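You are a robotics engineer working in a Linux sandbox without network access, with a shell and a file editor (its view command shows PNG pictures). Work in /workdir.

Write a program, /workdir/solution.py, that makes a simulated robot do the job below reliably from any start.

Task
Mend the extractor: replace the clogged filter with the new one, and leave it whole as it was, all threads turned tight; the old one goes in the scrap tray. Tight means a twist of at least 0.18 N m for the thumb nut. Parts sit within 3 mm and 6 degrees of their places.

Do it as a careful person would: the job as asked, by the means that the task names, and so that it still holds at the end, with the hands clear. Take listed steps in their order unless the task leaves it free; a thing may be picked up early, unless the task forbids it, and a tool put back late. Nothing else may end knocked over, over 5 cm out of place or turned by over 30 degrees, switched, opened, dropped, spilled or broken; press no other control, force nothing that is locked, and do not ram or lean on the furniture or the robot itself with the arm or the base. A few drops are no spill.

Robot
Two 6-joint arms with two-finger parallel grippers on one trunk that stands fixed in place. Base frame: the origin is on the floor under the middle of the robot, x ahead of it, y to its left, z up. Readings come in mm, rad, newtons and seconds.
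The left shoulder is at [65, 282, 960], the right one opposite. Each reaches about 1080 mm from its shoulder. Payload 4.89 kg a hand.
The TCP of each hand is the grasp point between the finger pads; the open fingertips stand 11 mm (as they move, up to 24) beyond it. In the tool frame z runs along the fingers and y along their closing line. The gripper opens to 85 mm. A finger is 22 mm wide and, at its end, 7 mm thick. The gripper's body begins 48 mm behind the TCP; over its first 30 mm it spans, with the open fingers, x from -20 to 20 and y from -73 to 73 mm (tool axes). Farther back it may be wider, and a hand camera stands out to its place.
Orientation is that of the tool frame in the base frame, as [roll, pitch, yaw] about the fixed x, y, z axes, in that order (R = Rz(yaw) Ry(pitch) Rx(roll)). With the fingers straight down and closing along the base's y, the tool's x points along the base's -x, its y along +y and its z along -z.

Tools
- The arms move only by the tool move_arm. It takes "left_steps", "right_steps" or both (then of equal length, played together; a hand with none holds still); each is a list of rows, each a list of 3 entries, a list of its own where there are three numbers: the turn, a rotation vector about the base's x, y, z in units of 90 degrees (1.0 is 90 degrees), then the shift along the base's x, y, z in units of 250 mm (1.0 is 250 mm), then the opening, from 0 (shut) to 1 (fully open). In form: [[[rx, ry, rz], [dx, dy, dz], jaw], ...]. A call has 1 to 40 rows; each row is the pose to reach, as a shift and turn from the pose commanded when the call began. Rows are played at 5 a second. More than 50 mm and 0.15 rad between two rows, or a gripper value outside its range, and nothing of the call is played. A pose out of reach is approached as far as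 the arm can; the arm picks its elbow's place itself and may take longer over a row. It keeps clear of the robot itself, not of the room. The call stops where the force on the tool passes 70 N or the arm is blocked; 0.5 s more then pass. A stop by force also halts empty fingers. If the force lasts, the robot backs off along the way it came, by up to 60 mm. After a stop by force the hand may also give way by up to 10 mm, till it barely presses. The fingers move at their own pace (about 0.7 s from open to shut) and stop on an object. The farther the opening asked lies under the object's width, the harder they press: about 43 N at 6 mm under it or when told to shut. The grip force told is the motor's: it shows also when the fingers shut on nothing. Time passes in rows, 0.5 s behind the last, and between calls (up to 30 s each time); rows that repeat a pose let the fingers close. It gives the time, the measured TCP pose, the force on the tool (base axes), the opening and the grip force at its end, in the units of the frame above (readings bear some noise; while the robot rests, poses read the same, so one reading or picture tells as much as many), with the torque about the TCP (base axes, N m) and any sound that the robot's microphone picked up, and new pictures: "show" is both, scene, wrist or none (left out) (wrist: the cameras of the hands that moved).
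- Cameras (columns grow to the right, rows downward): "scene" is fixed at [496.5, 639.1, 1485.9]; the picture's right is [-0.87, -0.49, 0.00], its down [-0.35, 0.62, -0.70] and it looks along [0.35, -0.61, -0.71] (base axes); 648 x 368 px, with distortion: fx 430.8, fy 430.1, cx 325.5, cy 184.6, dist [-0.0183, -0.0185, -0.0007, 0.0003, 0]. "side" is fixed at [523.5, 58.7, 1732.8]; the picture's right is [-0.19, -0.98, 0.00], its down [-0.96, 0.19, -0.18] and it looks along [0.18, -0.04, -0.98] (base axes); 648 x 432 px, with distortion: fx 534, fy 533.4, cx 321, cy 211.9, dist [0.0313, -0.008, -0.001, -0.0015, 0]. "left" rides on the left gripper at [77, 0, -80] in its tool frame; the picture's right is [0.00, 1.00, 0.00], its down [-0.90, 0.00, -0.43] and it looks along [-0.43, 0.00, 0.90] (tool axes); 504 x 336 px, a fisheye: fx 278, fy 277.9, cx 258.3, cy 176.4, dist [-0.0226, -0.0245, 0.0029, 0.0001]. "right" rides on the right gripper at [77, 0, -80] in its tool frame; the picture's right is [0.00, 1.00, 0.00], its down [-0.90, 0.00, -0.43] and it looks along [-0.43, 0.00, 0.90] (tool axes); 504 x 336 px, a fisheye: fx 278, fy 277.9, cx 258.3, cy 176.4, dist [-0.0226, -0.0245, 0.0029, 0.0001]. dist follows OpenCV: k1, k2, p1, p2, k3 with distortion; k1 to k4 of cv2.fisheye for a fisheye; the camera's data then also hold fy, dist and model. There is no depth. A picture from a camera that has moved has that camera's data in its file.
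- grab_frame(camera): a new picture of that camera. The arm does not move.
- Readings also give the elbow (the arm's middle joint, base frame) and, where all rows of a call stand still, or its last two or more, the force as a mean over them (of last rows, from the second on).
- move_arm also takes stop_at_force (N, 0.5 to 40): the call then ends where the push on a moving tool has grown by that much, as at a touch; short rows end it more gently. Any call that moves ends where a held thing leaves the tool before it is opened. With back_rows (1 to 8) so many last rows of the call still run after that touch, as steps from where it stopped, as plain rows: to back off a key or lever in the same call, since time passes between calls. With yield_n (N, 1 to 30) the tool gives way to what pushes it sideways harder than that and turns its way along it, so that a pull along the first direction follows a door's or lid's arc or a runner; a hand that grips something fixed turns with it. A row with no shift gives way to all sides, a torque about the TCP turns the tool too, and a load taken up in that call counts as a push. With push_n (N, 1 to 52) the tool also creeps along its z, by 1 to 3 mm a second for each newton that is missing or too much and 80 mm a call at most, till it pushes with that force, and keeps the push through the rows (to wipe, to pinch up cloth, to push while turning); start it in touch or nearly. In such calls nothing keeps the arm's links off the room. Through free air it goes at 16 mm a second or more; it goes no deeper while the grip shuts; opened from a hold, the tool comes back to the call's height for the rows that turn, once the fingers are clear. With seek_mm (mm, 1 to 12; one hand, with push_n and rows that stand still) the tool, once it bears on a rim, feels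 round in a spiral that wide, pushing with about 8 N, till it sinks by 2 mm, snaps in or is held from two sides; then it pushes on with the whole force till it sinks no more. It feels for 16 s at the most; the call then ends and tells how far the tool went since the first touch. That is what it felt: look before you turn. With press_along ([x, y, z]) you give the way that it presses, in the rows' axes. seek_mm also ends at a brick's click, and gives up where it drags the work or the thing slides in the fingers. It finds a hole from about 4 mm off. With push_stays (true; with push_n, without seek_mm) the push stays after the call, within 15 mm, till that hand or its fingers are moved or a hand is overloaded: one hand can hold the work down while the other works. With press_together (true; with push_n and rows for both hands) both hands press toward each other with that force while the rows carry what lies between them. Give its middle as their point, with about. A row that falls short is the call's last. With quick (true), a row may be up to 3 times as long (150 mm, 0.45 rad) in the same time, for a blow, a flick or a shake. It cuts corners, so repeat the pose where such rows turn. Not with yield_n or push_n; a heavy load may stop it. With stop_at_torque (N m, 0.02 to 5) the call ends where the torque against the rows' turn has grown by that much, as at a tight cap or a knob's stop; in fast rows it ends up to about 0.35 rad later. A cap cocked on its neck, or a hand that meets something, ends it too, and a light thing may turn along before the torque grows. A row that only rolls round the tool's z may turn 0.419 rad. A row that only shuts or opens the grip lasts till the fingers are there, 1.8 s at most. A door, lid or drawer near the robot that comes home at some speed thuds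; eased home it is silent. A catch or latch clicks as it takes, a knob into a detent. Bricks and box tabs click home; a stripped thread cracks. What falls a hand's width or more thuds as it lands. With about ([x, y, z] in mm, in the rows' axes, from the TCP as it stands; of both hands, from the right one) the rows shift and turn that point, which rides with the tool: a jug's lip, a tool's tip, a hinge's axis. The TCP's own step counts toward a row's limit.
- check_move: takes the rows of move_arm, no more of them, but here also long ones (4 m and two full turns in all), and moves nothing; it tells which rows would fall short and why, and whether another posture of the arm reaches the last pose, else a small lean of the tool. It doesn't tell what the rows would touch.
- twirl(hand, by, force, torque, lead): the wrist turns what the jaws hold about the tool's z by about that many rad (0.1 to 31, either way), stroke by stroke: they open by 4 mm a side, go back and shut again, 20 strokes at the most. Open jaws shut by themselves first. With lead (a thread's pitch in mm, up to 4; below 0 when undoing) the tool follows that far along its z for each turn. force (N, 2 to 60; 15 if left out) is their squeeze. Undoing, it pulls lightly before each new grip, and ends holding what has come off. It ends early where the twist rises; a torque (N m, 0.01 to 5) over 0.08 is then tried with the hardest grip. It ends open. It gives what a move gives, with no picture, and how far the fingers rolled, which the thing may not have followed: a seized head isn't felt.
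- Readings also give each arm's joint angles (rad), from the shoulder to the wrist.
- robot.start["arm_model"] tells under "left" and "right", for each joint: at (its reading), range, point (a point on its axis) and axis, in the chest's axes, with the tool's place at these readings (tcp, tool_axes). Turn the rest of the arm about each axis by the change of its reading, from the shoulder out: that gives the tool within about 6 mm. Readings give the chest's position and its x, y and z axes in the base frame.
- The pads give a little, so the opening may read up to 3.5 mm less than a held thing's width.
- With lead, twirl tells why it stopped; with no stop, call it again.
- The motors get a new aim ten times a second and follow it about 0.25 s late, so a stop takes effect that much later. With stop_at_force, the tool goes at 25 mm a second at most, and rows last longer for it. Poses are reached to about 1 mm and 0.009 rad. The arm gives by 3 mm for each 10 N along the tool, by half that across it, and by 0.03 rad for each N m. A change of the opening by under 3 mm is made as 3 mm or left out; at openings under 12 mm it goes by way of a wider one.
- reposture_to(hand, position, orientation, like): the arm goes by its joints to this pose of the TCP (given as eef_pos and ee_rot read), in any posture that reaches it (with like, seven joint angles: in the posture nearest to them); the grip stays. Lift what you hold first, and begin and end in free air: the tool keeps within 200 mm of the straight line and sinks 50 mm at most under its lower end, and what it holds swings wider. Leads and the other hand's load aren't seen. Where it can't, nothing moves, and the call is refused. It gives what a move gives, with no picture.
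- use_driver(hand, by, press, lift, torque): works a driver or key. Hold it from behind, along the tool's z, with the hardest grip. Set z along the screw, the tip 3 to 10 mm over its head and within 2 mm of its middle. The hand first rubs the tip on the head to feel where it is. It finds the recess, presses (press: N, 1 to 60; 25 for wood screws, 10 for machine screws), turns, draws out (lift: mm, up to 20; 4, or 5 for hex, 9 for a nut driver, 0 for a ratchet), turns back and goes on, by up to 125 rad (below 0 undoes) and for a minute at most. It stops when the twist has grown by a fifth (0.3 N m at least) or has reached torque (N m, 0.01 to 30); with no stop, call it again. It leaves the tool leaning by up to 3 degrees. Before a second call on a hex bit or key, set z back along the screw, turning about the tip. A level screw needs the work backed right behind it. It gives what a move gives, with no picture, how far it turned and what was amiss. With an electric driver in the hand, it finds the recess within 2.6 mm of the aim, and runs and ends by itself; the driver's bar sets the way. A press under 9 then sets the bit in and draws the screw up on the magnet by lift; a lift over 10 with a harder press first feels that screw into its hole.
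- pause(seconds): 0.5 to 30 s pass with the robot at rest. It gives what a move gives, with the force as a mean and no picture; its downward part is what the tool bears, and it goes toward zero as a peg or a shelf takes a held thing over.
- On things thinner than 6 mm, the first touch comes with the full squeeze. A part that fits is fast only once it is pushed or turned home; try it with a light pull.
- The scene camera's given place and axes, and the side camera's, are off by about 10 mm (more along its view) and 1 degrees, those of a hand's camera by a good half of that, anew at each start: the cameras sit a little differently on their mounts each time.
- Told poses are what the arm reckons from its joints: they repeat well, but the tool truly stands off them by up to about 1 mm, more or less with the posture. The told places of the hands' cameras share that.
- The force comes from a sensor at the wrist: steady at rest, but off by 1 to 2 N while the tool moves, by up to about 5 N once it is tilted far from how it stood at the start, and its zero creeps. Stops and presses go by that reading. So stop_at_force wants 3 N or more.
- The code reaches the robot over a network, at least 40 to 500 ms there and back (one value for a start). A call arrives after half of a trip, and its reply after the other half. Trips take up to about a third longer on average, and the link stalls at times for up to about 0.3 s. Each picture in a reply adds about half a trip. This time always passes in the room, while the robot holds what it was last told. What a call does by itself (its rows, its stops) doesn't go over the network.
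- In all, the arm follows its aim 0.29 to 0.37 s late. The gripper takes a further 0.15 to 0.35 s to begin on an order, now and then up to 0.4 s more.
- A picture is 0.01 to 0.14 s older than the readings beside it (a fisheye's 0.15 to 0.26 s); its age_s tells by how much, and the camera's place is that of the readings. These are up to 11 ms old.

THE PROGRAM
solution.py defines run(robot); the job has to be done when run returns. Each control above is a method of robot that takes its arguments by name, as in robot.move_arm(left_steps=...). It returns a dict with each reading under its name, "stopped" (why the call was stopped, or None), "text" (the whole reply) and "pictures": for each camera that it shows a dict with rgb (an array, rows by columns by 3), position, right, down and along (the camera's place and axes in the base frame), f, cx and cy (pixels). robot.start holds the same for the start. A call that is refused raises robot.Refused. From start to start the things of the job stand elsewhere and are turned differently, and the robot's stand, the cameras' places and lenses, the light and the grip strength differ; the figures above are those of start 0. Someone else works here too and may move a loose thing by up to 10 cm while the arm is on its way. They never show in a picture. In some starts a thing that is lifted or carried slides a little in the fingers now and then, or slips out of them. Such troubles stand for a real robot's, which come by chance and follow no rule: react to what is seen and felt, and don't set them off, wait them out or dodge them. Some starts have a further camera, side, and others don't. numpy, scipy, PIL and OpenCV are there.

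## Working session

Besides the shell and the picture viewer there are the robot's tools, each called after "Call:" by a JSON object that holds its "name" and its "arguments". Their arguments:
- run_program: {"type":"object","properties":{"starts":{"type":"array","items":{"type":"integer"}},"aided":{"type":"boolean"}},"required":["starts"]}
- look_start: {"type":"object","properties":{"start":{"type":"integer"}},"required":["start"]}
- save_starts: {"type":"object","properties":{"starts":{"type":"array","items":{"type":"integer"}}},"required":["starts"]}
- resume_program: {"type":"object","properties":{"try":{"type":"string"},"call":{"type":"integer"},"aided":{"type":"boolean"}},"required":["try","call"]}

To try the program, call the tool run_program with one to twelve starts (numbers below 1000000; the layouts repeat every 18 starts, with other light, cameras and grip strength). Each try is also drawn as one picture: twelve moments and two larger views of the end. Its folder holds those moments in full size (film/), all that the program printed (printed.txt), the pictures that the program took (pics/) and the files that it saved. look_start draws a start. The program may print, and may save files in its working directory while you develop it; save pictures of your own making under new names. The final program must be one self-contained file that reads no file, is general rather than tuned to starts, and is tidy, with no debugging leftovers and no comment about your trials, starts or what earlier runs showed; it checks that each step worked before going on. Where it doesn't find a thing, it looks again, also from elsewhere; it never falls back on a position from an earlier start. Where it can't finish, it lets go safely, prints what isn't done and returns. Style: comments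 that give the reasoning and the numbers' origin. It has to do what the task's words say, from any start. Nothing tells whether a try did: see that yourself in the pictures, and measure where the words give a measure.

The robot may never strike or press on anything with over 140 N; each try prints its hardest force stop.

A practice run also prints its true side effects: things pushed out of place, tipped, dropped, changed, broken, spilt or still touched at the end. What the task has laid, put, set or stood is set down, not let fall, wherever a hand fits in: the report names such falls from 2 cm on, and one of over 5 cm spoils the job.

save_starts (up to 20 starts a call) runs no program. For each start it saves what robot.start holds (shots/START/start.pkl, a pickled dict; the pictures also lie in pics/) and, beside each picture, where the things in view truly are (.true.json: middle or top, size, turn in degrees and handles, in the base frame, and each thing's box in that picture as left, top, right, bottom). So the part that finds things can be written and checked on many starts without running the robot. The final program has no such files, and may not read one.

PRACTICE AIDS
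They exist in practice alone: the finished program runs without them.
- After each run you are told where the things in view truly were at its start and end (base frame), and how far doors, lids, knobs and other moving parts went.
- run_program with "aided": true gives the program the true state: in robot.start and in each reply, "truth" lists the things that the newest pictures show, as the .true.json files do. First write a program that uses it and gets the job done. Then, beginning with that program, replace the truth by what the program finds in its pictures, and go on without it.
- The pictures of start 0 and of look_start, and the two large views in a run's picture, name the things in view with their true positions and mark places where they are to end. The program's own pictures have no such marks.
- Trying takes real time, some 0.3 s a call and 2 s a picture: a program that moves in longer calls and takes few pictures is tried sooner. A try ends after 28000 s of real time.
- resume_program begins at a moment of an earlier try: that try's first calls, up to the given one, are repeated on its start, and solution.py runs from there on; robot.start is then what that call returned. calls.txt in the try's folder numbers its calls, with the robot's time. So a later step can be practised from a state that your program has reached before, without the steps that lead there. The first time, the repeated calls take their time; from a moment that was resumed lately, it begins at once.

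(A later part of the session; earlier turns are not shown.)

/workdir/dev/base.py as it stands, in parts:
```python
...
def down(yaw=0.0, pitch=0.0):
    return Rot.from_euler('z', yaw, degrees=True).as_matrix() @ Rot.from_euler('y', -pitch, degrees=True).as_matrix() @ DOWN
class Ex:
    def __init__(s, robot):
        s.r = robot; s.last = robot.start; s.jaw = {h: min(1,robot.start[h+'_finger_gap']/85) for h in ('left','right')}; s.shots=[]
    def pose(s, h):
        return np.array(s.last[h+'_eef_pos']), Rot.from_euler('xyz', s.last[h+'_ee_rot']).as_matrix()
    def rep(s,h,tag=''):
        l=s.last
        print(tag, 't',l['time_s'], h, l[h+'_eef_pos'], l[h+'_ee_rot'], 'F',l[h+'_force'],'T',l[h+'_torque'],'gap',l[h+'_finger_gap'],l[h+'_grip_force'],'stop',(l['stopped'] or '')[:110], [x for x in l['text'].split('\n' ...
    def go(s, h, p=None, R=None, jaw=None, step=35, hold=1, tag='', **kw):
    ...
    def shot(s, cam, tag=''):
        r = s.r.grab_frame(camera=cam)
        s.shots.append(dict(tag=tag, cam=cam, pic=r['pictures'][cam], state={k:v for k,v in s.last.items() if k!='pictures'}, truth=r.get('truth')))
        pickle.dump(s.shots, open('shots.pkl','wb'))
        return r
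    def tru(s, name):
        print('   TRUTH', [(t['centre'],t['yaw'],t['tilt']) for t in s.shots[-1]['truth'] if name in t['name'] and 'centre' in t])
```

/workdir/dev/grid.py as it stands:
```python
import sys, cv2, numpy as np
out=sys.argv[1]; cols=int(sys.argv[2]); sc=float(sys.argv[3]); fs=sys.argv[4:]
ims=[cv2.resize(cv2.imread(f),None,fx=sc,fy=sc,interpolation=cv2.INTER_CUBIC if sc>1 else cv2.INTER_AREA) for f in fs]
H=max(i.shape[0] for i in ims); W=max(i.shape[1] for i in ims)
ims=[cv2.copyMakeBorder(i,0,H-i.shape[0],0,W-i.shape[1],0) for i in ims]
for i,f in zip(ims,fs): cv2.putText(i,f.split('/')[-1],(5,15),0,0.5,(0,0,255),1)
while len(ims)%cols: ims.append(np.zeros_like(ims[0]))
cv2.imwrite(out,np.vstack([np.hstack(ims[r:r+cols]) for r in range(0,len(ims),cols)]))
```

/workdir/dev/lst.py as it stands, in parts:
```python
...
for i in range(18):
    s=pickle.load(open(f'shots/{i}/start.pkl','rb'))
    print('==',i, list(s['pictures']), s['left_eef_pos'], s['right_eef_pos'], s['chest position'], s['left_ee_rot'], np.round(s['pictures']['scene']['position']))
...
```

View /workdir/dev/g.png

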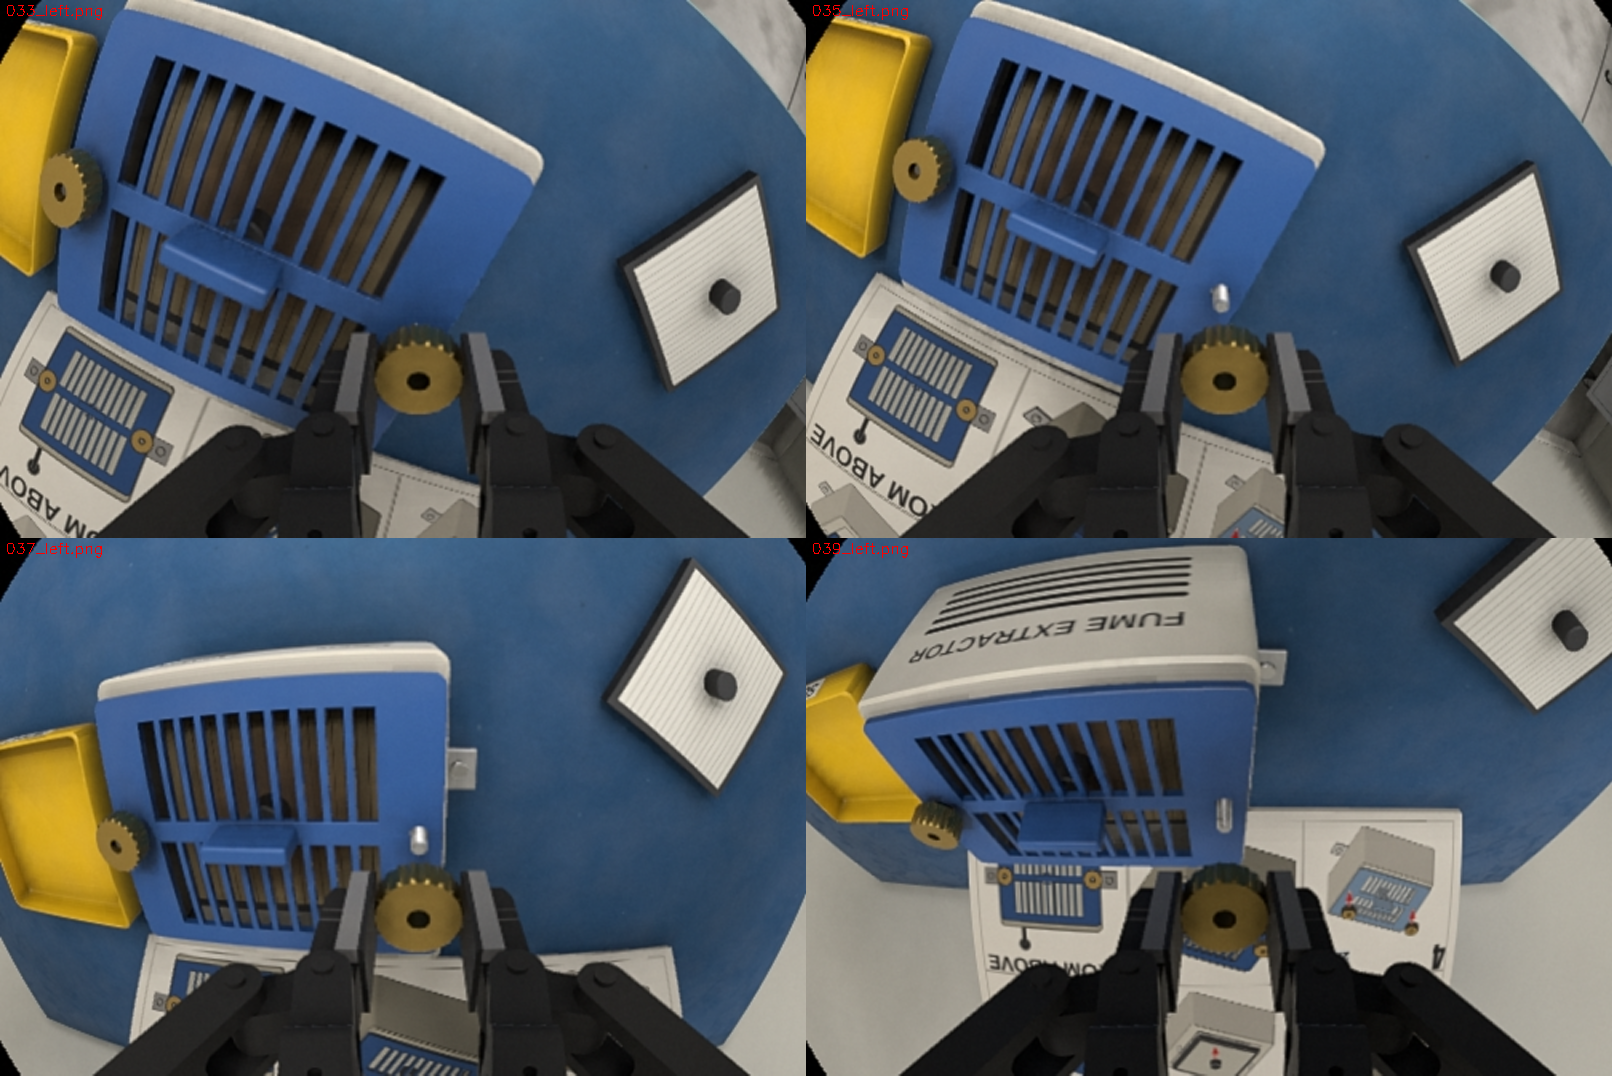

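```bash
cd /workdir; cat dev/base.py > solution.py; cat >> solution.py <<'E'
def run(robot):
    st=robot.pause(seconds=0.5); robot.start.update(st)
    e = Ex(robot); h='left'; e.jaw[h]=0.1
    e.go(h, [690,170,890], down(0))
    e.go(h, [690,170,775], down(0))
    e.go(h, [690,170,755], down(0), step=1, stop_at_force=4, tag='set'); e.shot(h); e.tru('nut')
    e.go(h, jaw=45, hold=2)
    e.go(h, [690,170,800]); e.shot(h); e.tru('nut')
    e.go(h, [660,170,800], down(0,30)); e.shot(h)
    e.go(h, [660,300,950], down(0))
    h='right'
    e.go(h, [807,14.5,890], down(0), jaw=40)
    e.go(h, [807,14.5,848.5], down(0), jaw=40); e.shot(h)
    for i in range(3):
        e.last = robot.twirl(hand=h, by=-31, lead=-1.0, force=40, torque=1.0); e.rep(h,'twirl'); e.shot(h); e.tru('nut')
        if e.last[h+'_finger_gap']<30: break
    p,R=e.pose(h)
    e.go(h, p+[0,0,30], jaw=10)
    e.go(h, [807,14.5,890], down(0))
    e.go(h, [690,-10,890], down(0))
    e.go(h, [690,-10,775], down(0))
    e.go(h, [690,-10,755], down(0), step=1, stop_at_force=4, tag='set'); e.shot(h); e.tru('nut')
    e.go(h, jaw=45, hold=2)
    e.go(h, [690,-10,900])
    e.go(h, [807,80,900], down(90), jaw=30); e.shot(h)
    e.go(h, [807,80,851], down(90)); e.shot(h)
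    e.go(h, jaw=0, hold=3); e.shot(h); e.tru('grille')
    e.go(h, [807,80,880], step=5); e.shot(h); e.tru('grille')
    e.go(h, [807,80,930]); e.shot(h); e.tru('grille')
    e.shot('side')
E
```

```text
(no output)
```

Call:
{"name": "resume_program", "arguments": {"try": "runs/004_start0", "call": 26, "aided": true}}

```text
start 0: the program ran to its end; ended at 562 s after 39 calls; force stops 0; side effects: fx grille is still touched; picture: runs/005_start0/film.png
truly, at the start (base frame, mm): new filter middle [742.0, 323.0, 753.0], turned -120.0 degrees; filter grille middle [807.0, 80.0, 832.0], turned -90.0 degrees; thumb nut middle [807.0, 146.0, 831.0], turned -90.0 degrees; thumb nut middle [807.0, 15.0, 831.0], turned -90.0 degrees; clogged filter middle [807.0, 80.0, 803.0], turned -90.0 degrees; scrap tray top [842.0, -145.0, 744.0], turned -90.0 degrees; scrap tray middle [842.0, -145.0, 754.0], turned -90.0 degrees
truly, at the end (base frame, mm): new filter middle [742.0, 323.0, 753.0], turned -120.0 degrees; filter grille middle [807.0, 80.0, 910.0], turned -90.0 degrees; thumb nut middle [807.0, 145.0, 907.0], turned -155.0 degrees; thumb nut middle [690.0, -10.0, 748.0], turned -90.0 degrees; clogged filter middle [807.0, 80.0, 803.0], turned -90.0 degrees; scrap tray top [842.0, -145.0, 744.0], turned -90.0 degrees; extractor leaflet middle [1040.0, 139.0, 873.0], turned -91.0 degrees; scrap tray middle [842.0, -145.0, 754.0], turned -90.0 degrees
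   TRUTH [([807.0, 145.0, 837.0], -156.0, 0), ([807.0, 15.0, 834.0], 80.0, 0)]
twirl t 464.3 right [806.9, 14.7, 856.2] [-3.142, -0.014, -0.183] F [-1.2, -0.2, 0.3] T [0.05, -0.17, 0.0] gap 38.8 0.0 stop  ['fingers rolled: -12.566', 'strokes: 5']
   TRUTH [([807.0, 145.0, 837.0], -156.0, 0), ([807.0, 15.0, 836.0], 80.0, 0)]
twirl t 529.4 right [806.4, 14.4, 863.3] [-3.124, -0.019, -0.182] F [-1.6, -0.9, -0.7] T [0.13, -0.22, -0.02] gap 26.0 42.5 stop it has come off its thread and is still held ['fingers rolled: -12.566', 'strokes: 5', 'stopped: it has come off its thread and is still held']
   TRUTH [([807.0, 145.0, 837.0], -156.0, 0), ([807.0, 15.0, 843.0], 80.0, 2)]
 t 531.1 right [806.0, 14.4, 893.5] [-3.124, -0.018, -0.182] F [-1.5, -0.3, -0.4] T [0.04, -0.21, -0.02] gap 26.0 42.4 stop  []
 t 536.8 right [807.0, 14.7, 890.1] [3.141, 0.002, 3.142] F [-1.4, -0.2, -0.5] T [0.04, -0.21, -0.01] gap 26.0 43.1 stop  []
 t 538.8 right [690.5, -10.3, 889.7] [-3.14, -0.002, -3.14] F [-0.1, 0.5, -0.7] T [-0.06, -0.02, -0.01] gap 26.0 42.6 stop  []
 t 540.7 right [689.8, -9.6, 775.4] [-3.14, -0.002, -3.14] F [-1.6, -0.6, 0.1] T [0.08, -0.22, 0.0] gap 26.0 42.3 stop  []
set t 543.8 right [690.4, -9.6, 768.4] [-3.14, 0.0, -3.14] F [-1.6, -0.5, 0.9] T [0.08, -0.26, 0.0] gap 26.0 42.7 stop stopped in row 12 (right hand): the force on the tool changed by as much as was asked; the commanded pose now  []
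   TRUTH [([807.0, 145.0, 837.0], -156.0, 0), ([690.0, -10.0, 748.0], -90.0, 1)]
 t 546.2 right [690.4, -9.7, 768.4] [-3.14, -0.002, -3.14] F [-1.6, -0.6, 0.2] T [0.09, -0.24, -0.01] gap 44.8 0.0 stop  []
 t 548.2 right [689.7, -10.1, 900.0] [-3.14, 0.0, -3.14] F [-1.3, -0.8, -0.3] T [0.12, -0.2, -0.02] gap 44.8 0.1 stop  []
 t 551.9 right [806.6, 80.0, 899.3] [3.138, -0.004, -1.574] F [-1.0, -0.6, 0.7] T [0.08, -0.16, -0.02] gap 30.0 0.0 stop  []
 t 553.9 right [806.8, 79.7, 851.4] [-3.142, 0.007, -1.567] F [-1.2, -0.9, 0.4] T [0.14, -0.18, -0.01] gap 29.6 0.0 stop  []
 t 556.8 right [806.8, 79.8, 851.3] [-3.142, 0.009, -1.567] F [-1.8, -0.9, -0.2] T [0.08, -0.3, -0.04] gap 8.0 43.2 stop  []
   TRUTH [([807.0, 80.0, 832.0], -90.0, 0)]
 t 559.5 right [807.7, 79.9, 880.3] [-3.142, 0.007, -1.567] F [-1.6, 0.1, -1.8] T [-0.05, -0.22, -0.02] gap 8.0 42.9 stop  []
   TRUTH [([808.0, 80.0, 861.0], -90.0, 3)]
 t 561.4 right [807.0, 79.8, 929.9] [-3.142, 0.007, -1.567] F [-1.3, 0.4, -1.2] T [-0.08, -0.18, -0.02] gap 8.0 42.7 stop  []
   TRUTH [([807.0, 80.0, 910.0], -90.0, 3)]
```

```bash
cd /workdir; cut -c1-230 runs/005_start0/printed.txt | grep -E "set|twirl|TRUTH|gap [0-9]\."; python3 dev/grid.py dev/g.png 3 1.25 $(ls runs/005_start0/pics/*png | tail -13 | sed -n '2,3p;8,13p')
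```

```text
 t 303.6 left [690.4, 170.4, 890.3] [-3.14, 0.002, 3.14] F [-0.1, 0.3, -0.5] T [-0.04, -0.01, 0.01] gap 8.7 0.1 stop  []
 t 305.6 left [690.5, 170.1, 774.9] [-3.14, 0.002, 3.14] F [-0.6, -0.2, 0.3] T [0.03, -0.09, 0.01] gap 8.7 0.1 stop  []
set t 309.4 left [690.0, 169.9, 763.9] [3.141, 0.0, 3.14] F [0.5, 0.3, 0.4] T [-0.03, 0.05, 0.02] gap 8.7 0.1 stop stopped in row 15 (left hand): the force on the tool changed by as much as was asked; the commanded pose now l []
   TRUTH [([807.0, 145.0, 837.0], -156.0, 0), ([807.0, 14.0, 831.0], -90.0, 0)]
   TRUTH [([807.0, 145.0, 837.0], -156.0, 0), ([807.0, 14.0, 831.0], -90.0, 0)]
twirl t 396.4 right [806.9, 14.5, 852.9] [3.14, 0.004, -0.175] F [-1.7, -1.0, -0.4] T [0.15, -0.24, 0.0] gap 38.8 0.0 stop  ['fingers rolled: -15.533', 'strokes: 6']
   TRUTH [([807.0, 145.0, 837.0], -156.0, 0), ([807.0, 15.0, 834.0], 80.0, 0)]
twirl t 464.3 right [806.9, 14.7, 856.2] [-3.142, -0.014, -0.183] F [-1.2, -0.2, 0.3] T [0.05, -0.17, 0.0] gap 38.8 0.0 stop  ['fingers rolled: -12.566', 'strokes: 5']
   TRUTH [([807.0, 145.0, 837.0], -156.0, 0), ([807.0, 15.0, 836.0], 80.0, 0)]
twirl t 529.4 right [806.4, 14.4, 863.3] [-3.124, -0.019, -0.182] F [-1.6, -0.9, -0.7] T [0.13, -0.22, -0.02] gap 26.0 42.5 stop it has come off its thread and is still held ['fingers rolled: -12.566', 'strokes: 5', 'stopped: it h
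   TRUTH [([807.0, 145.0, 837.0], -156.0, 0), ([807.0, 15.0, 843.0], 80.0, 2)]
set t 543.8 right [690.4, -9.6, 768.4] [-3.14, 0.0, -3.14] F [-1.6, -0.5, 0.9] T [0.08, -0.26, 0.0] gap 26.0 42.7 stop stopped in row 12 (right hand): the force on the tool changed by as much as was asked; the commanded pose now  
   TRUTH [([807.0, 145.0, 837.0], -156.0, 0), ([690.0, -10.0, 748.0], -90.0, 1)]
 t 556.8 right [806.8, 79.8, 851.3] [-3.142, 0.009, -1.567] F [-1.8, -0.9, -0.2] T [0.08, -0.3, -0.04] gap 8.0 43.2 stop  []
   TRUTH [([807.0, 80.0, 832.0], -90.0, 0)]
 t 559.5 right [807.7, 79.9, 880.3] [-3.142, 0.007, -1.567] F [-1.6, 0.1, -1.8] T [-0.05, -0.22, -0.02] gap 8.0 42.9 stop  []
   TRUTH [([808.0, 80.0, 861.0], -90.0, 3)]
 t 561.4 right [807.0, 79.8, 929.9] [-3.142, 0.007, -1.567] F [-1.3, 0.4, -1.2] T [-0.08, -0.18, -0.02] gap 8.0 42.7 stop  []
   TRUTH [([807.0, 80.0, 910.0], -90.0, 3)]
```

View /workdir/dev/g.png

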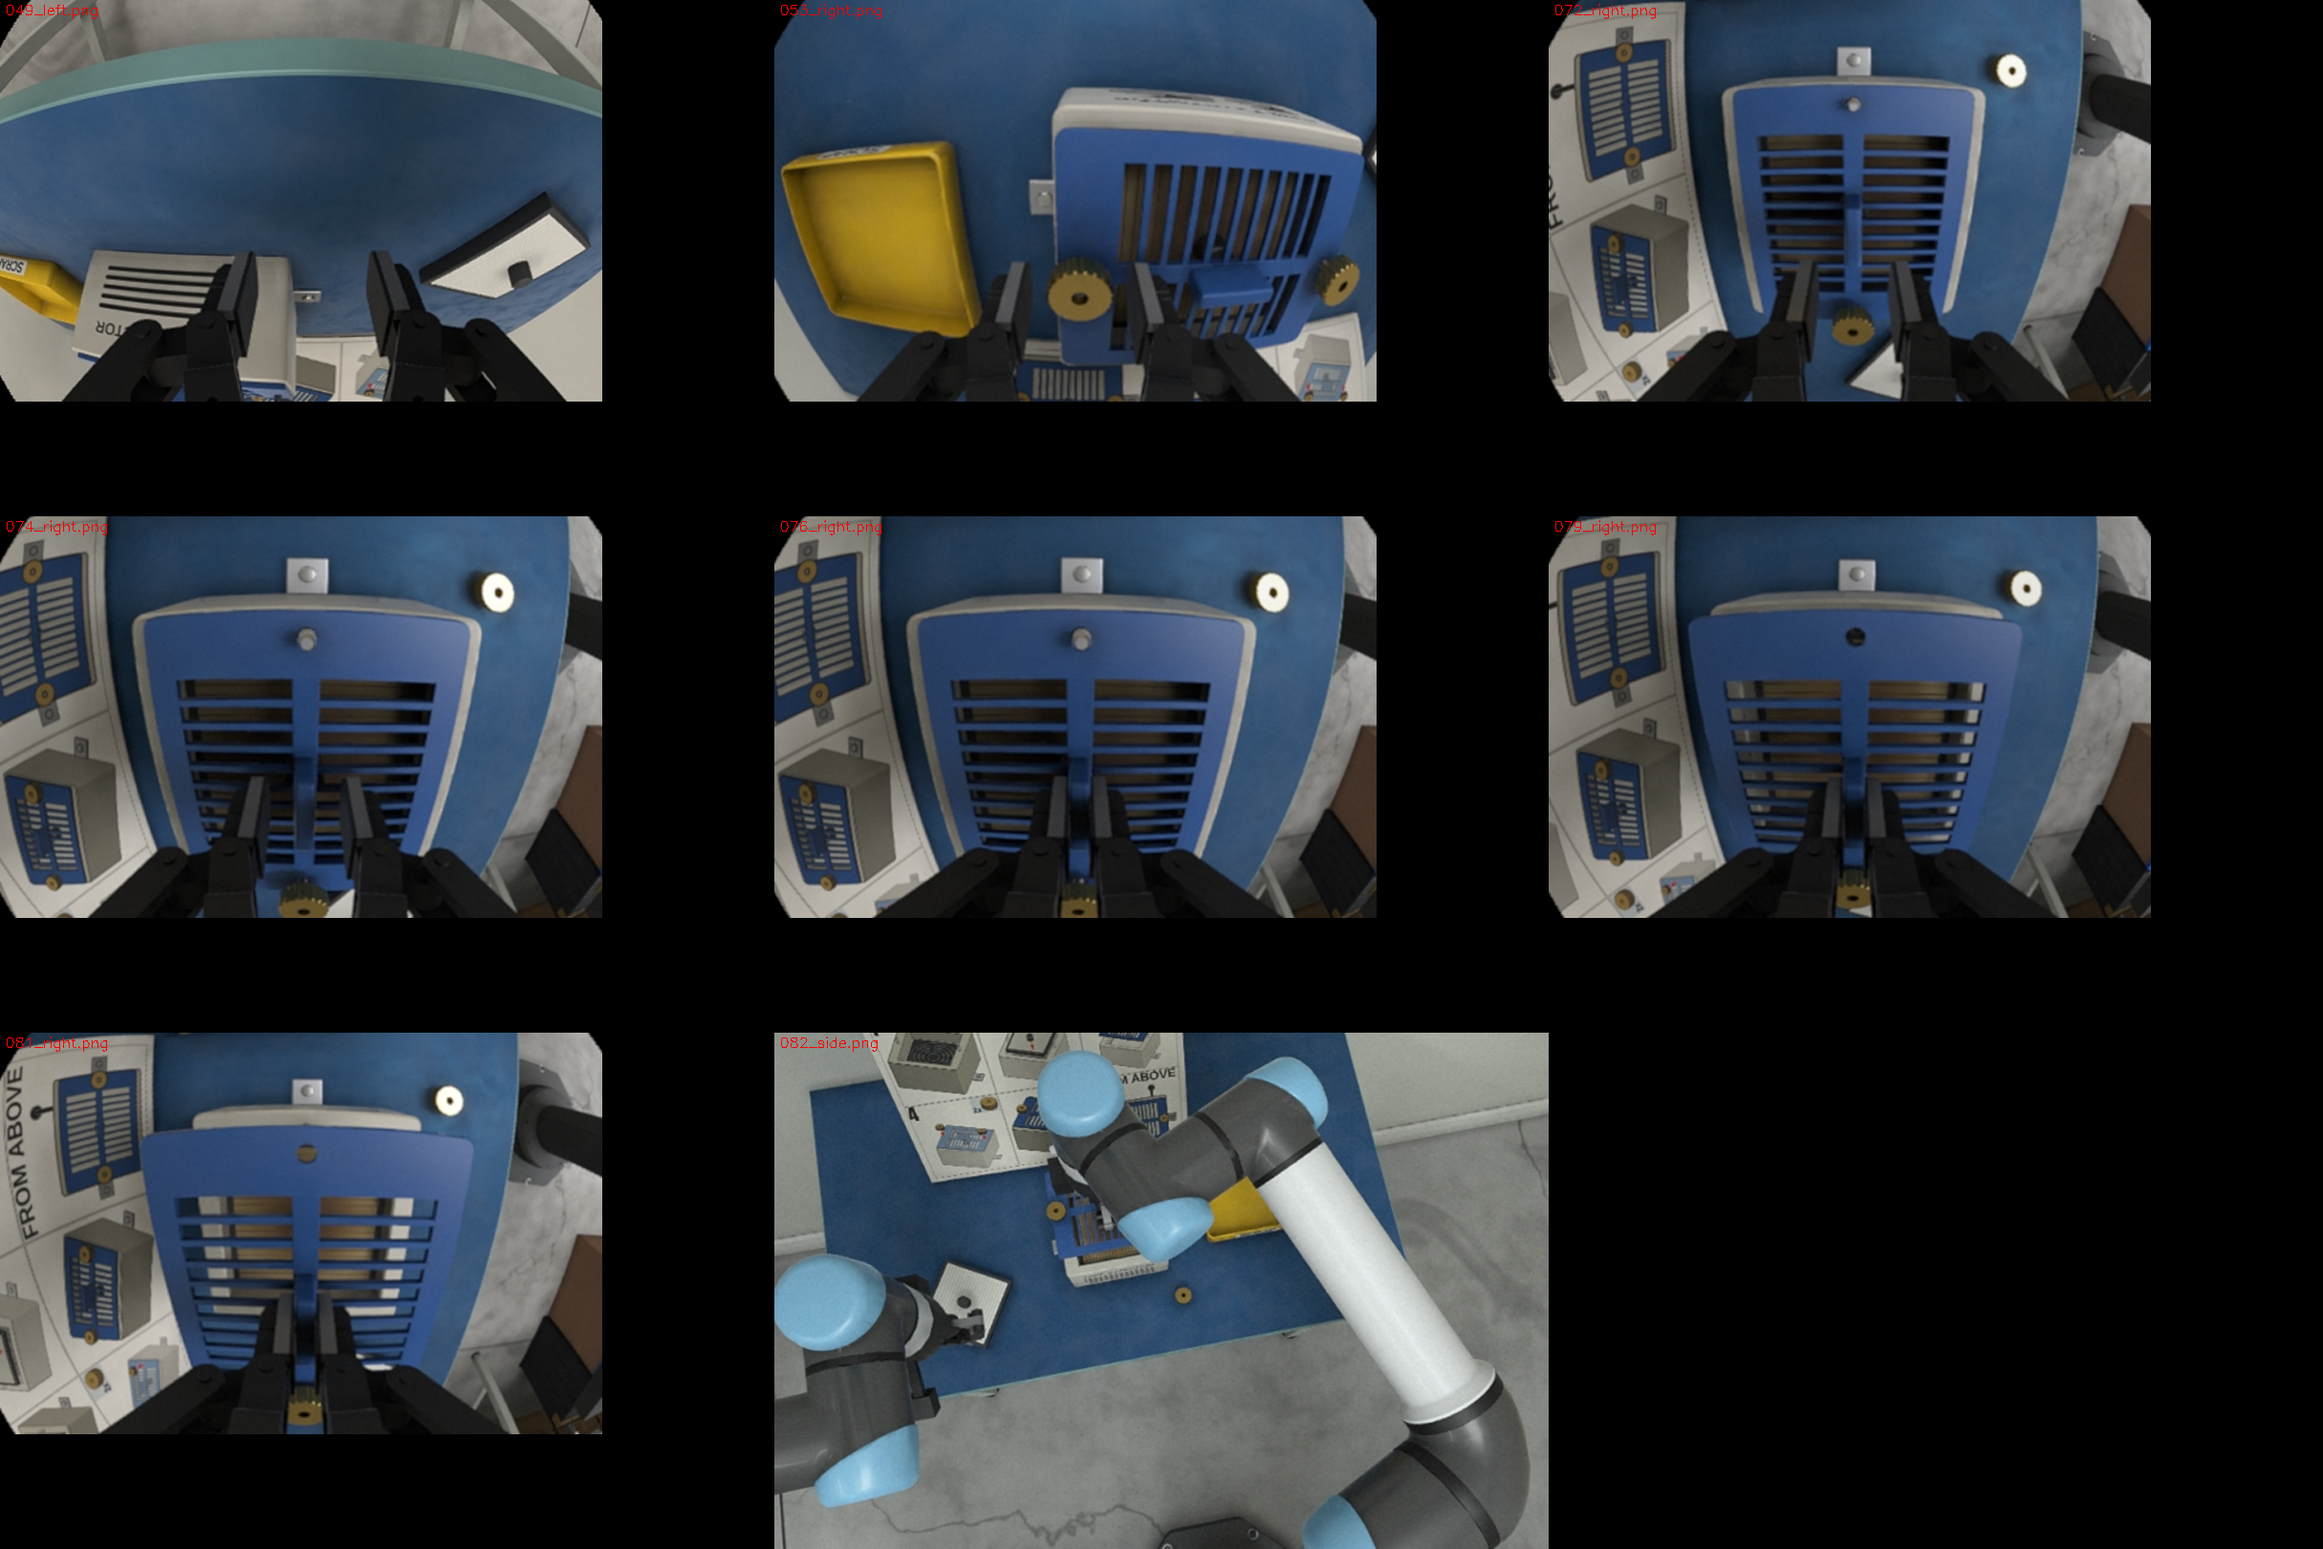

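```bash
cd /workdir; sed -n 18,30p runs/005_start0/calls.txt; head -3 runs/005_start0/printed.txt | cut -c1-200; ls runs/005_start0/pics/*.png runs/005_start0/film; python3 - <<'E'
import pickle
s=pickle.load(open('runs/005_start0/shots.pkl','rb'))
print(len(s))
E
```

```text
18 157.9 s twirl
19 158.2 s grab_frame
20 223.4 s twirl
21 224.7 s pause
22 296.3 s twirl
23 296.6 s grab_frame
24 298.0 s move_arm
25 298.3 s grab_frame
26 300.4 s move_arm
27 301.7 s pause
28 303.6 s move_arm
29 305.6 s move_arm
30 309.4 s move_arm
 t 303.6 left [690.4, 170.4, 890.3] [-3.14, 0.002, 3.14] F [-0.1, 0.3, -0.5] T [-0.04, -0.01, 0.01] gap 8.7 0.1 stop  []
 t 305.6 left [690.5, 170.1, 774.9] [-3.14, 0.002, 3.14] F [-0.6, -0.2, 0.3] T [0.03, -0.09, 0.01] gap 8.7 0.1 stop  []
set t 309.4 left [690.0, 169.9, 763.9] [3.141, 0.0, 3.14] F [0.5, 0.3, 0.4] T [-0.03, 0.05, 0.02] gap 8.7 0.1 stop stopped in row 15 (left hand): the force on the tool changed by as much as was asked;
runs/005_start0/pics/043_left.png
runs/005_start0/pics/047_left.png
runs/005_start0/pics/049_left.png
runs/005_start0/pics/053_right.png
runs/005_start0/pics/056_right.png
runs/005_start0/pics/059_right.png
runs/005_start0/pics/062_right.png
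runs/005_start0/pics/068_right.png
runs/005_start0/pics/072_right.png
runs/005_start0/pics/074_right.png
runs/005_start0/pics/076_right.png
runs/005_start0/pics/079_right.png
runs/005_start0/pics/081_right.png
runs/005_start0/pics/082_side.png

runs/005_start0/film:
00_158s.png
01_223s.png
02_223s.png
03_296s.png
04_312s.png
05_396s.png
06_396s.png
07_464s.png
08_529s.png
09_560s.png
10_560s.png
11_562s.png
14
```

```bash
cd /workdir; python3 dev/grid.py dev/g.png 3 0.7 runs/005_start0/film/0[234]*png runs/004_start0/film/0[456]*png; python3 -c "
import cv2; print(cv2.imread('runs/005_start0/film/03_296s.png').shape)"; ls runs/004_start0/film
```

```text
(400, 640, 3)
00_0s.png
01_5s.png
02_10s.png
03_18s.png
04_24s.png
05_29s.png
06_29s.png
07_101s.png
08_158s.png
09_223s.png
10_296s.png
11_303s.png
```

View /workdir/dev/g.png

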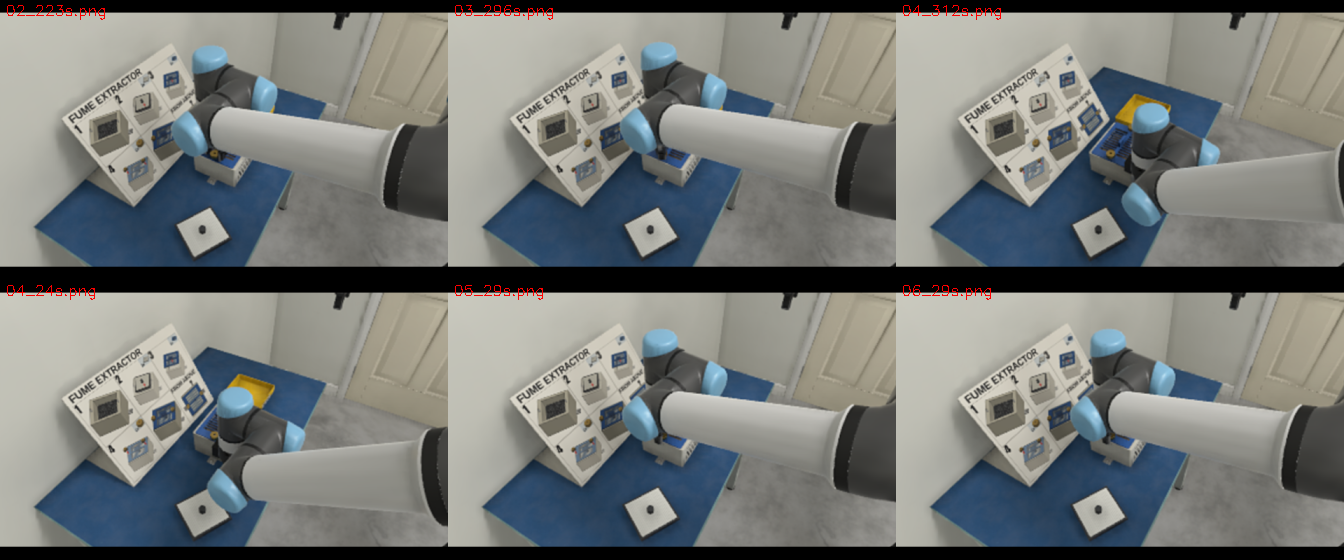

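```bash
cd /workdir; cat > dev/cam.py <<'E'
import numpy as np, cv2
def axes(p): return np.array([p['right'],p['down'],p['along']],float)
def project(p, X):
    X=np.asarray(X,float); c=(X-np.asarray(p['position']))@axes(p).T
    k=np.asarray(p['dist'])
    if p['model']=='fisheye':
        r=np.hypot(c[...,0],c[...,1])+1e-9; t=np.arctan2(r,c[...,2]); t2=t*t
        s=t*(1+t2*(k[0]+t2*(k[1]+t2*(k[2]+t2*k[3]))))/r
        x,y=c[...,0]*s,c[...,1]*s
    else:
        a,b=c[...,0]/c[...,2],c[...,1]/c[...,2]; r2=a*a+b*b
        s=1+r2*(k[0]+r2*(k[1]+r2*k[4]))
        x=a*s+2*k[2]*a*b+k[3]*(r2+2*a*a); y=b*s+k[2]*(r2+2*b*b)+2*k[3]*a*b
    return np.stack([p['f']*x+p['cx'],p['fy']*y+p['cy']],-1)
def ortho(p, cx, cy, z, hx, hy, res):
    # rows: x decreasing (far at top); cols: y decreasing
    xs=cx+hx-np.arange(0,2*hx,res); ys=cy+hy-np.arange(0,2*hy,res)
    X=np.stack([*np.meshgrid(xs,ys,indexing='ij'),np.full((len(xs),len(ys)),z)],-1)
    uv=project(p,X).astype(np.float32)
    return cv2.remap(p['rgb'],uv[...,0],uv[...,1],cv2.INTER_CUBIC),xs,ys
E
cat > dev/t1.py <<'E'
import sys; sys.path.insert(0,'dev')
from cam import *; import pickle, json
ims=[]
for i in range(18):
    s=pickle.load(open(f'shots/{i}/start.pkl','rb'))
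    im,xs,ys=ortho(s['pictures']['side'],880,0,740,360,620,4)
    im=im[:,:,::-1].copy()
    for x in (600,700,800,900,1000,1100): cv2.line(im,(0,int((1240-x)/4)),(310,int((1240-x)/4)),(0,0,255) if x==600 else (90,90,90),1)
    for y in (-400,-200,0,200,400): cv2.line(im,(int((620-y)/4),0),(int((620-y)/4),180),(90,90,90),1)
    cv2.putText(im,str(i),(3,14),0,0.5,(0,0,255),2); ims.append(im)
cv2.imwrite('dev/g.png',np.vstack([np.hstack(ims[r:r+6]) for r in range(0,18,6)]))
E
python3 dev/t1.py
```

```text
(no output)
```

View /workdir/dev/g.png

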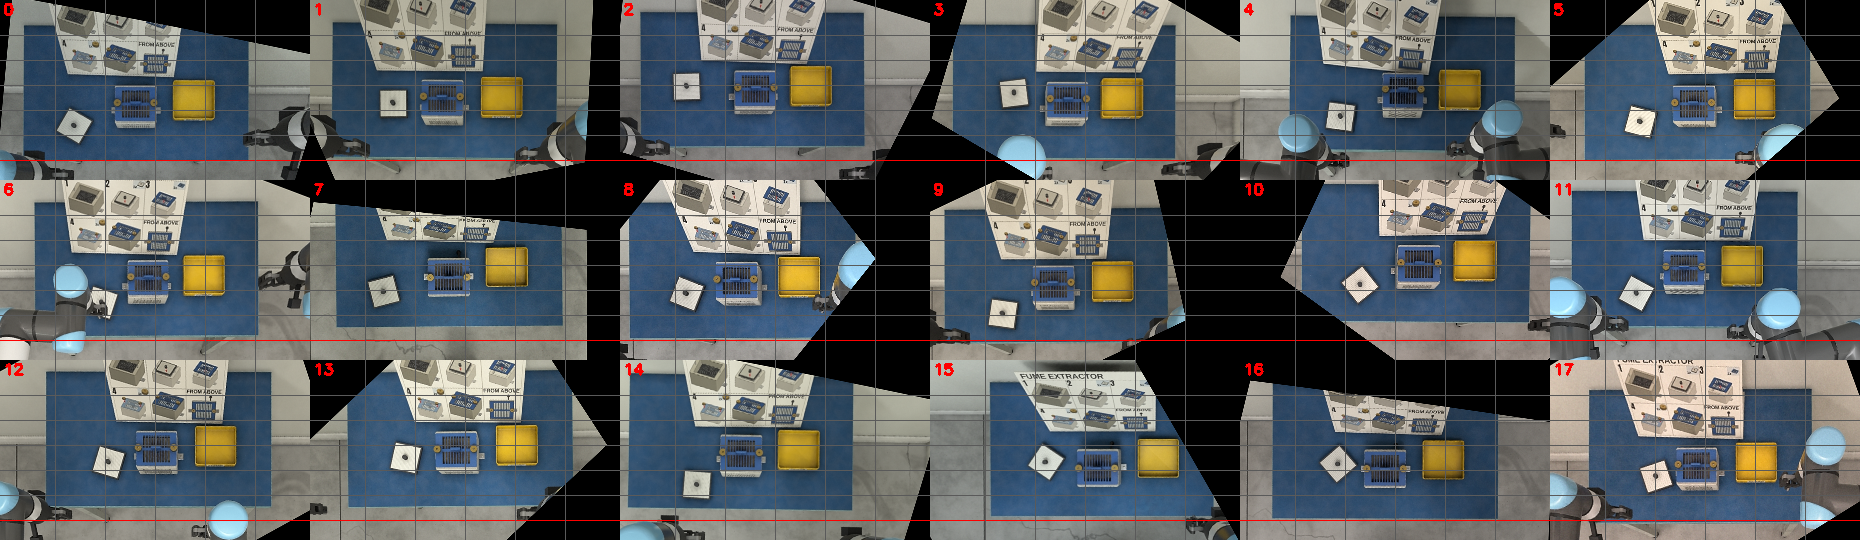

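```bash
cd /workdir; tail -4 runs/005_start0/calls.txt; cat dev/base.py > solution.py; cat >> solution.py <<'E'
def run(robot):
    st=robot.pause(seconds=0.5); robot.start.update(st)
    e = Ex(robot); h='right'; e.jaw[h]=0
    e.go(h, [685,-150,900], down(90))
    e.go(h, [685,-150,785], down(90))
    e.go(h, [685,-150,765], down(90), step=1, stop_at_force=6, tag='set'); e.shot(h); e.tru('grille'); e.tru('nut')
    e.go(h, jaw=30, hold=2)
    e.go(h, [685,-150,840]); e.shot(h)
    e.go(h, [685,-150,840], down(0), jaw=85); e.shot(h)
    e.go(h, [670,-10,800], down(0,35), jaw=85); e.shot(h)
    e.go(h, [700,0,920], down(0))
    e.go(h, [807,80,920], down(0)); e.shot(h)
    e.go(h, [807,80,870], down(0), jaw=36); e.shot(h)
    e.go(h, [807,80,828], down(0)); e.shot(h)
    e.go(h, jaw=0, hold=3, tag='grip'); e.shot(h)
    e.go(h, [807,80,880], step=5, tag='lift'); e.shot(h); e.tru('clog')
    e.go(h, [842,-145,880])
    e.go(h, [842,-145,800]); e.shot(h)
    e.go(h, [842,-145,770], step=1, stop_at_force=6, tag='set'); e.shot(h); e.tru('clog')
    e.go(h, jaw=40, hold=2)
    e.go(h, [842,-145,900], jaw=85); e.shot(h)
    e.go(h, [807,80,920], down(0)); e.shot(h)
    e.go(h, [807,80,900], down(60)); e.shot(h)
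    e.go(h, [790,80,870], down(0,25)); e.shot(h)
    e.go(h, [700,-300,1000], down(0))
    h='left'
    e.go(h, [742,323,860], down(-30), jaw=36); e.shot(h)
    e.go(h, [742,323,778], down(-30)); e.shot(h)
    e.go(h, jaw=0, hold=3, tag='grip'); e.shot(h)
    e.go(h, [742,323,870], tag='lift'); e.shot(h); e.tru('new')
    e.go(h, [807,80,870], down(0)); e.shot(h); e.tru('new')
    for dx,dy,yaw in [(0,0,0),(1.5,0,0),(0,3,0),(0,0,2),(0,0,4)]:
        e.go(h, [807+dx,80+dy,864], down(yaw)); e.shot(h); e.tru('new')
        e.go(h, [807+dx,80+dy,824], down(yaw), step=1.5, stop_at_force=8, tag=f'ins {dx} {dy} {yaw}'); e.shot(h); e.tru('new')
        p,R=e.pose(h); e.go(h,[p[0],p[1],866], step=6)
E
```

```text
62 559.8 s grab_frame
63 561.4 s move_arm
64 561.7 s grab_frame
65 562.0 s grab_frame
```

Call:
{"name": "resume_program", "arguments": {"try": "runs/005_start0", "call": 63, "aided": true}}

```text
start 0: the program ran to its end; ended at 695 s after 73 calls; force stops 0; side effects: none; picture: runs/006_start0/film.png
truly, at the start (base frame, mm): new filter middle [742.0, 323.0, 753.0], turned -120.0 degrees; filter grille middle [807.0, 80.0, 832.0], turned -90.0 degrees; thumb nut middle [807.0, 146.0, 831.0], turned -90.0 degrees; thumb nut middle [807.0, 15.0, 831.0], turned -90.0 degrees; clogged filter middle [807.0, 80.0, 803.0], turned -90.0 degrees; scrap tray top [842.0, -145.0, 744.0], turned -90.0 degrees; scrap tray middle [842.0, -145.0, 754.0], turned -90.0 degrees
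truly, at the end (base frame, mm): new filter middle [696.0, 148.0, 791.0], turned -1.0 degrees; filter grille middle [685.0, -150.0, 752.0], turned -90.0 degrees; thumb nut middle [685.0, -85.0, 752.0], turned -155.0 degrees; thumb nut middle [690.0, -10.0, 748.0], turned -80.0 degrees; clogged filter middle [842.0, -145.0, 757.0], turned -90.0 degrees; scrap tray top [842.0, -145.0, 744.0], turned -90.0 degrees; extractor leaflet middle [1040.0, 139.0, 873.0], turned -91.0 degrees; scrap tray middle [842.0, -145.0, 754.0], turned -90.0 degrees
0.2, -0.8] T [-0.03, -0.07, 0.0] gap 0.0 34.6 stop stopped in row 8 (left hand): the held thing left the tool; the commanded pose is now the measured one []
   TRUTH [([696.0, 148.0, 791.0], -1.0, 51)]
 t 639.1 left [806.6, 80.4, 864.0] [-3.142, 0.0, -3.141] F [-0.6, 0.9, 0.1] T [-0.14, -0.08, 0.0] gap 0.0 35.1 stop  []
   TRUTH [([696.0, 148.0, 791.0], -1.0, 51)]
ins 0 0 0 t 646.1 left [807.2, 79.8, 823.9] [-3.142, 0.0, -3.141] F [0.1, 0.8, 0.5] T [-0.12, 0.03, 0.02] gap 0.0 34.8 stop  []
   TRUTH [([696.0, 148.0, 791.0], -1.0, 51)]
 t 649.3 left [807.0, 79.6, 865.8] [-3.142, 0.0, -3.141] F [0.1, 0.7, -0.3] T [-0.12, 0.0, 0.0] gap 0.0 34.5 stop  []
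 t 650.6 left [808.6, 80.7, 864.5] [-3.142, 0.0, -3.141] F [-0.5, 0.5, -0.5] T [-0.1, -0.09, 0.0] gap 0.0 35.2 stop  []
   TRUTH [([696.0, 148.0, 791.0], -1.0, 51)]
ins 1.5 0 0 t 657.8 left [808.9, 79.7, 823.6] [-3.142, 0.0, -3.141] F [-0.1, 0.4, 0.4] T [-0.06, -0.03, 0.02] gap 0.0 34.8 stop  []
   TRUTH [([696.0, 148.0, 791.0], -1.0, 51)]
 t 660.9 left [808.8, 79.6, 866.1] [-3.142, 0.0, -3.141] F [-0.7, 0.3, -1.0] T [-0.05, -0.1, 0.0] gap 0.0 34.6 stop  []
 t 662.2 left [806.9, 82.7, 864.3] [-3.142, 0.0, -3.141] F [0.1, 0.0, 0.0] T [-0.01, 0.02, 0.01] gap 0.0 35.1 stop  []
   TRUTH [([696.0, 148.0, 791.0], -1.0, 51)]
ins 0 3 0 t 669.2 left [807.0, 82.8, 823.7] [-3.142, 0.0, -3.141] F [-0.5, 0.0, -0.6] T [-0.02, -0.07, 0.01] gap 0.0 34.3 stop  []
   TRUTH [([696.0, 148.0, 791.0], -1.0, 51)]
 t 672.3 left [806.6, 83.1, 866.0] [-3.142, 0.0, -3.141] F [-0.5, 0.2, -0.4] T [-0.03, -0.07, 0.0] gap 0.0 34.4 stop  []
 t 673.6 left [807.7, 79.9, 863.6] [3.141, 0.0, -3.11] F [-0.5, 0.3, 0.5] T [-0.06, -0.07, 0.0] gap 0.0 34.7 stop  []
   TRUTH [([696.0, 148.0, 791.0], -1.0, 51)]
ins 0 0 2 t 680.6 left [806.6, 80.0, 824.7] [3.141, 0.0, -3.11] F [-0.1, 0.7, -0.3] T [-0.11, -0.02, 0.01] gap 0.0 34.5 stop  []
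   TRUTH [([696.0, 148.0, 791.0], -1.0, 51)]
 t 683.5 left [807.0, 80.0, 865.8] [3.141, 0.0, -3.11] F [-0.7, 0.4, -0.6] T [-0.09, -0.1, -0.02] gap 0.0 33.9 stop  []
 t 684.8 left [806.7, 80.1, 863.3] [-3.141, 0.0, -3.066] F [-0.4, 0.3, -0.3] T [-0.05, -0.05, 0.0] gap 0.0 35.1 stop  []
   TRUTH [([696.0, 148.0, 791.0], -1.0, 51)]
ins 0 0 4 t 691.8 left [807.1, 79.7, 825.0] [-3.141, 0.0, -3.075] F [-0.5, 0.3, 0.2] T [-0.05, -0.07, 0.01] gap 0.0 34.8 stop  []
   TRUTH [([696.0, 148.0, 791.0], -1.0, 51)]
 t 694.8 left [807.0, 80.0, 865.2] [-3.141, 0.0, -3.075] F [-0.4, 0.3, -0.4] T [-0.06, -0.06, 0.0] gap 0.0 35.1 stop  []
```

```bash
cd /workdir; cut -c1-170 runs/006_start0/printed.txt | grep -E "^set|^grip|^lift|^ins|TRUTH"; ls runs/006_start0/pics/*png | wc -l;  python3 dev/grid.py dev/g.png 4 1 $(ls runs/006_start0/pics/*png | head -20 | sed -n '1,8p;10,20p')
```

```text
set t 570.9 right [685.2, -150.6, 773.8] [-3.14, 0.012, -1.571] F [-0.6, -1.3, -0.5] T [0.19, -0.11, -0.03] gap 8.0 43.0 stop stopped in row 16 (right hand): the force on
   TRUTH [([685.0, -150.0, 755.0], -90.0, 2)]
   TRUTH [([685.0, -85.0, 752.0], -155.0, 2), ([690.0, -10.0, 748.0], -80.0, 0)]
grip t 593.4 right [806.8, 79.6, 828.2] [3.136, 0.0, 3.14] F [-1.1, -1.1, 0.5] T [0.13, -0.16, -0.01] gap 18.1 43.0 stop  []
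lift t 597.1 right [807.4, 80.2, 879.5] [3.136, 0.0, 3.14] F [-1.2, -0.1, -0.7] T [0.01, -0.16, -0.03] gap 18.1 42.4 stop  []
   TRUTH [([808.0, 80.0, 855.0], -90.0, 0)]
set t 607.4 right [842.1, -145.2, 782.4] [3.136, 0.0, 3.14] F [-0.9, -0.5, 1.7] T [0.06, -0.17, -0.03] gap 18.1 42.0 stop stopped in row 23 (right hand): the force on the
   TRUTH [([842.0, -145.0, 757.0], -90.0, 0)]
grip t 632.4 left [741.2, 322.8, 778.5] [-3.138, 0.004, 2.618] F [-0.4, 0.8, 0.3] T [-0.12, -0.07, 0.02] gap 18.1 42.5 stop  []
lift t 634.6 left [742.5, 323.6, 869.9] [-3.138, 0.004, 2.618] F [-0.3, 0.7, -0.8] T [-0.1, -0.06, 0.0] gap 18.1 43.0 stop  []
   TRUTH [([743.0, 323.0, 845.0], -120.0, 0)]
   TRUTH [([696.0, 148.0, 791.0], -1.0, 51)]
   TRUTH [([696.0, 148.0, 791.0], -1.0, 51)]
ins 0 0 0 t 646.1 left [807.2, 79.8, 823.9] [-3.142, 0.0, -3.141] F [0.1, 0.8, 0.5] T [-0.12, 0.03, 0.02] gap 0.0 34.8 stop  []
   TRUTH [([696.0, 148.0, 791.0], -1.0, 51)]
   TRUTH [([696.0, 148.0, 791.0], -1.0, 51)]
ins 1.5 0 0 t 657.8 left [808.9, 79.7, 823.6] [-3.142, 0.0, -3.141] F [-0.1, 0.4, 0.4] T [-0.06, -0.03, 0.02] gap 0.0 34.8 stop  []
   TRUTH [([696.0, 148.0, 791.0], -1.0, 51)]
   TRUTH [([696.0, 148.0, 791.0], -1.0, 51)]
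ins 0 3 0 t 669.2 left [807.0, 82.8, 823.7] [-3.142, 0.0, -3.141] F [-0.5, 0.0, -0.6] T [-0.02, -0.07, 0.01] gap 0.0 34.3 stop  []
   TRUTH [([696.0, 148.0, 791.0], -1.0, 51)]
   TRUTH [([696.0, 148.0, 791.0], -1.0, 51)]
ins 0 0 2 t 680.6 left [806.6, 80.0, 824.7] [3.141, 0.0, -3.11] F [-0.1, 0.7, -0.3] T [-0.11, -0.02, 0.01] gap 0.0 34.5 stop  []
   TRUTH [([696.0, 148.0, 791.0], -1.0, 51)]
   TRUTH [([696.0, 148.0, 791.0], -1.0, 51)]
ins 0 0 4 t 691.8 left [807.1, 79.7, 825.0] [-3.141, 0.0, -3.075] F [-0.5, 0.3, 0.2] T [-0.05, -0.07, 0.01] gap 0.0 34.8 stop  []
   TRUTH [([696.0, 148.0, 791.0], -1.0, 51)]
30
```

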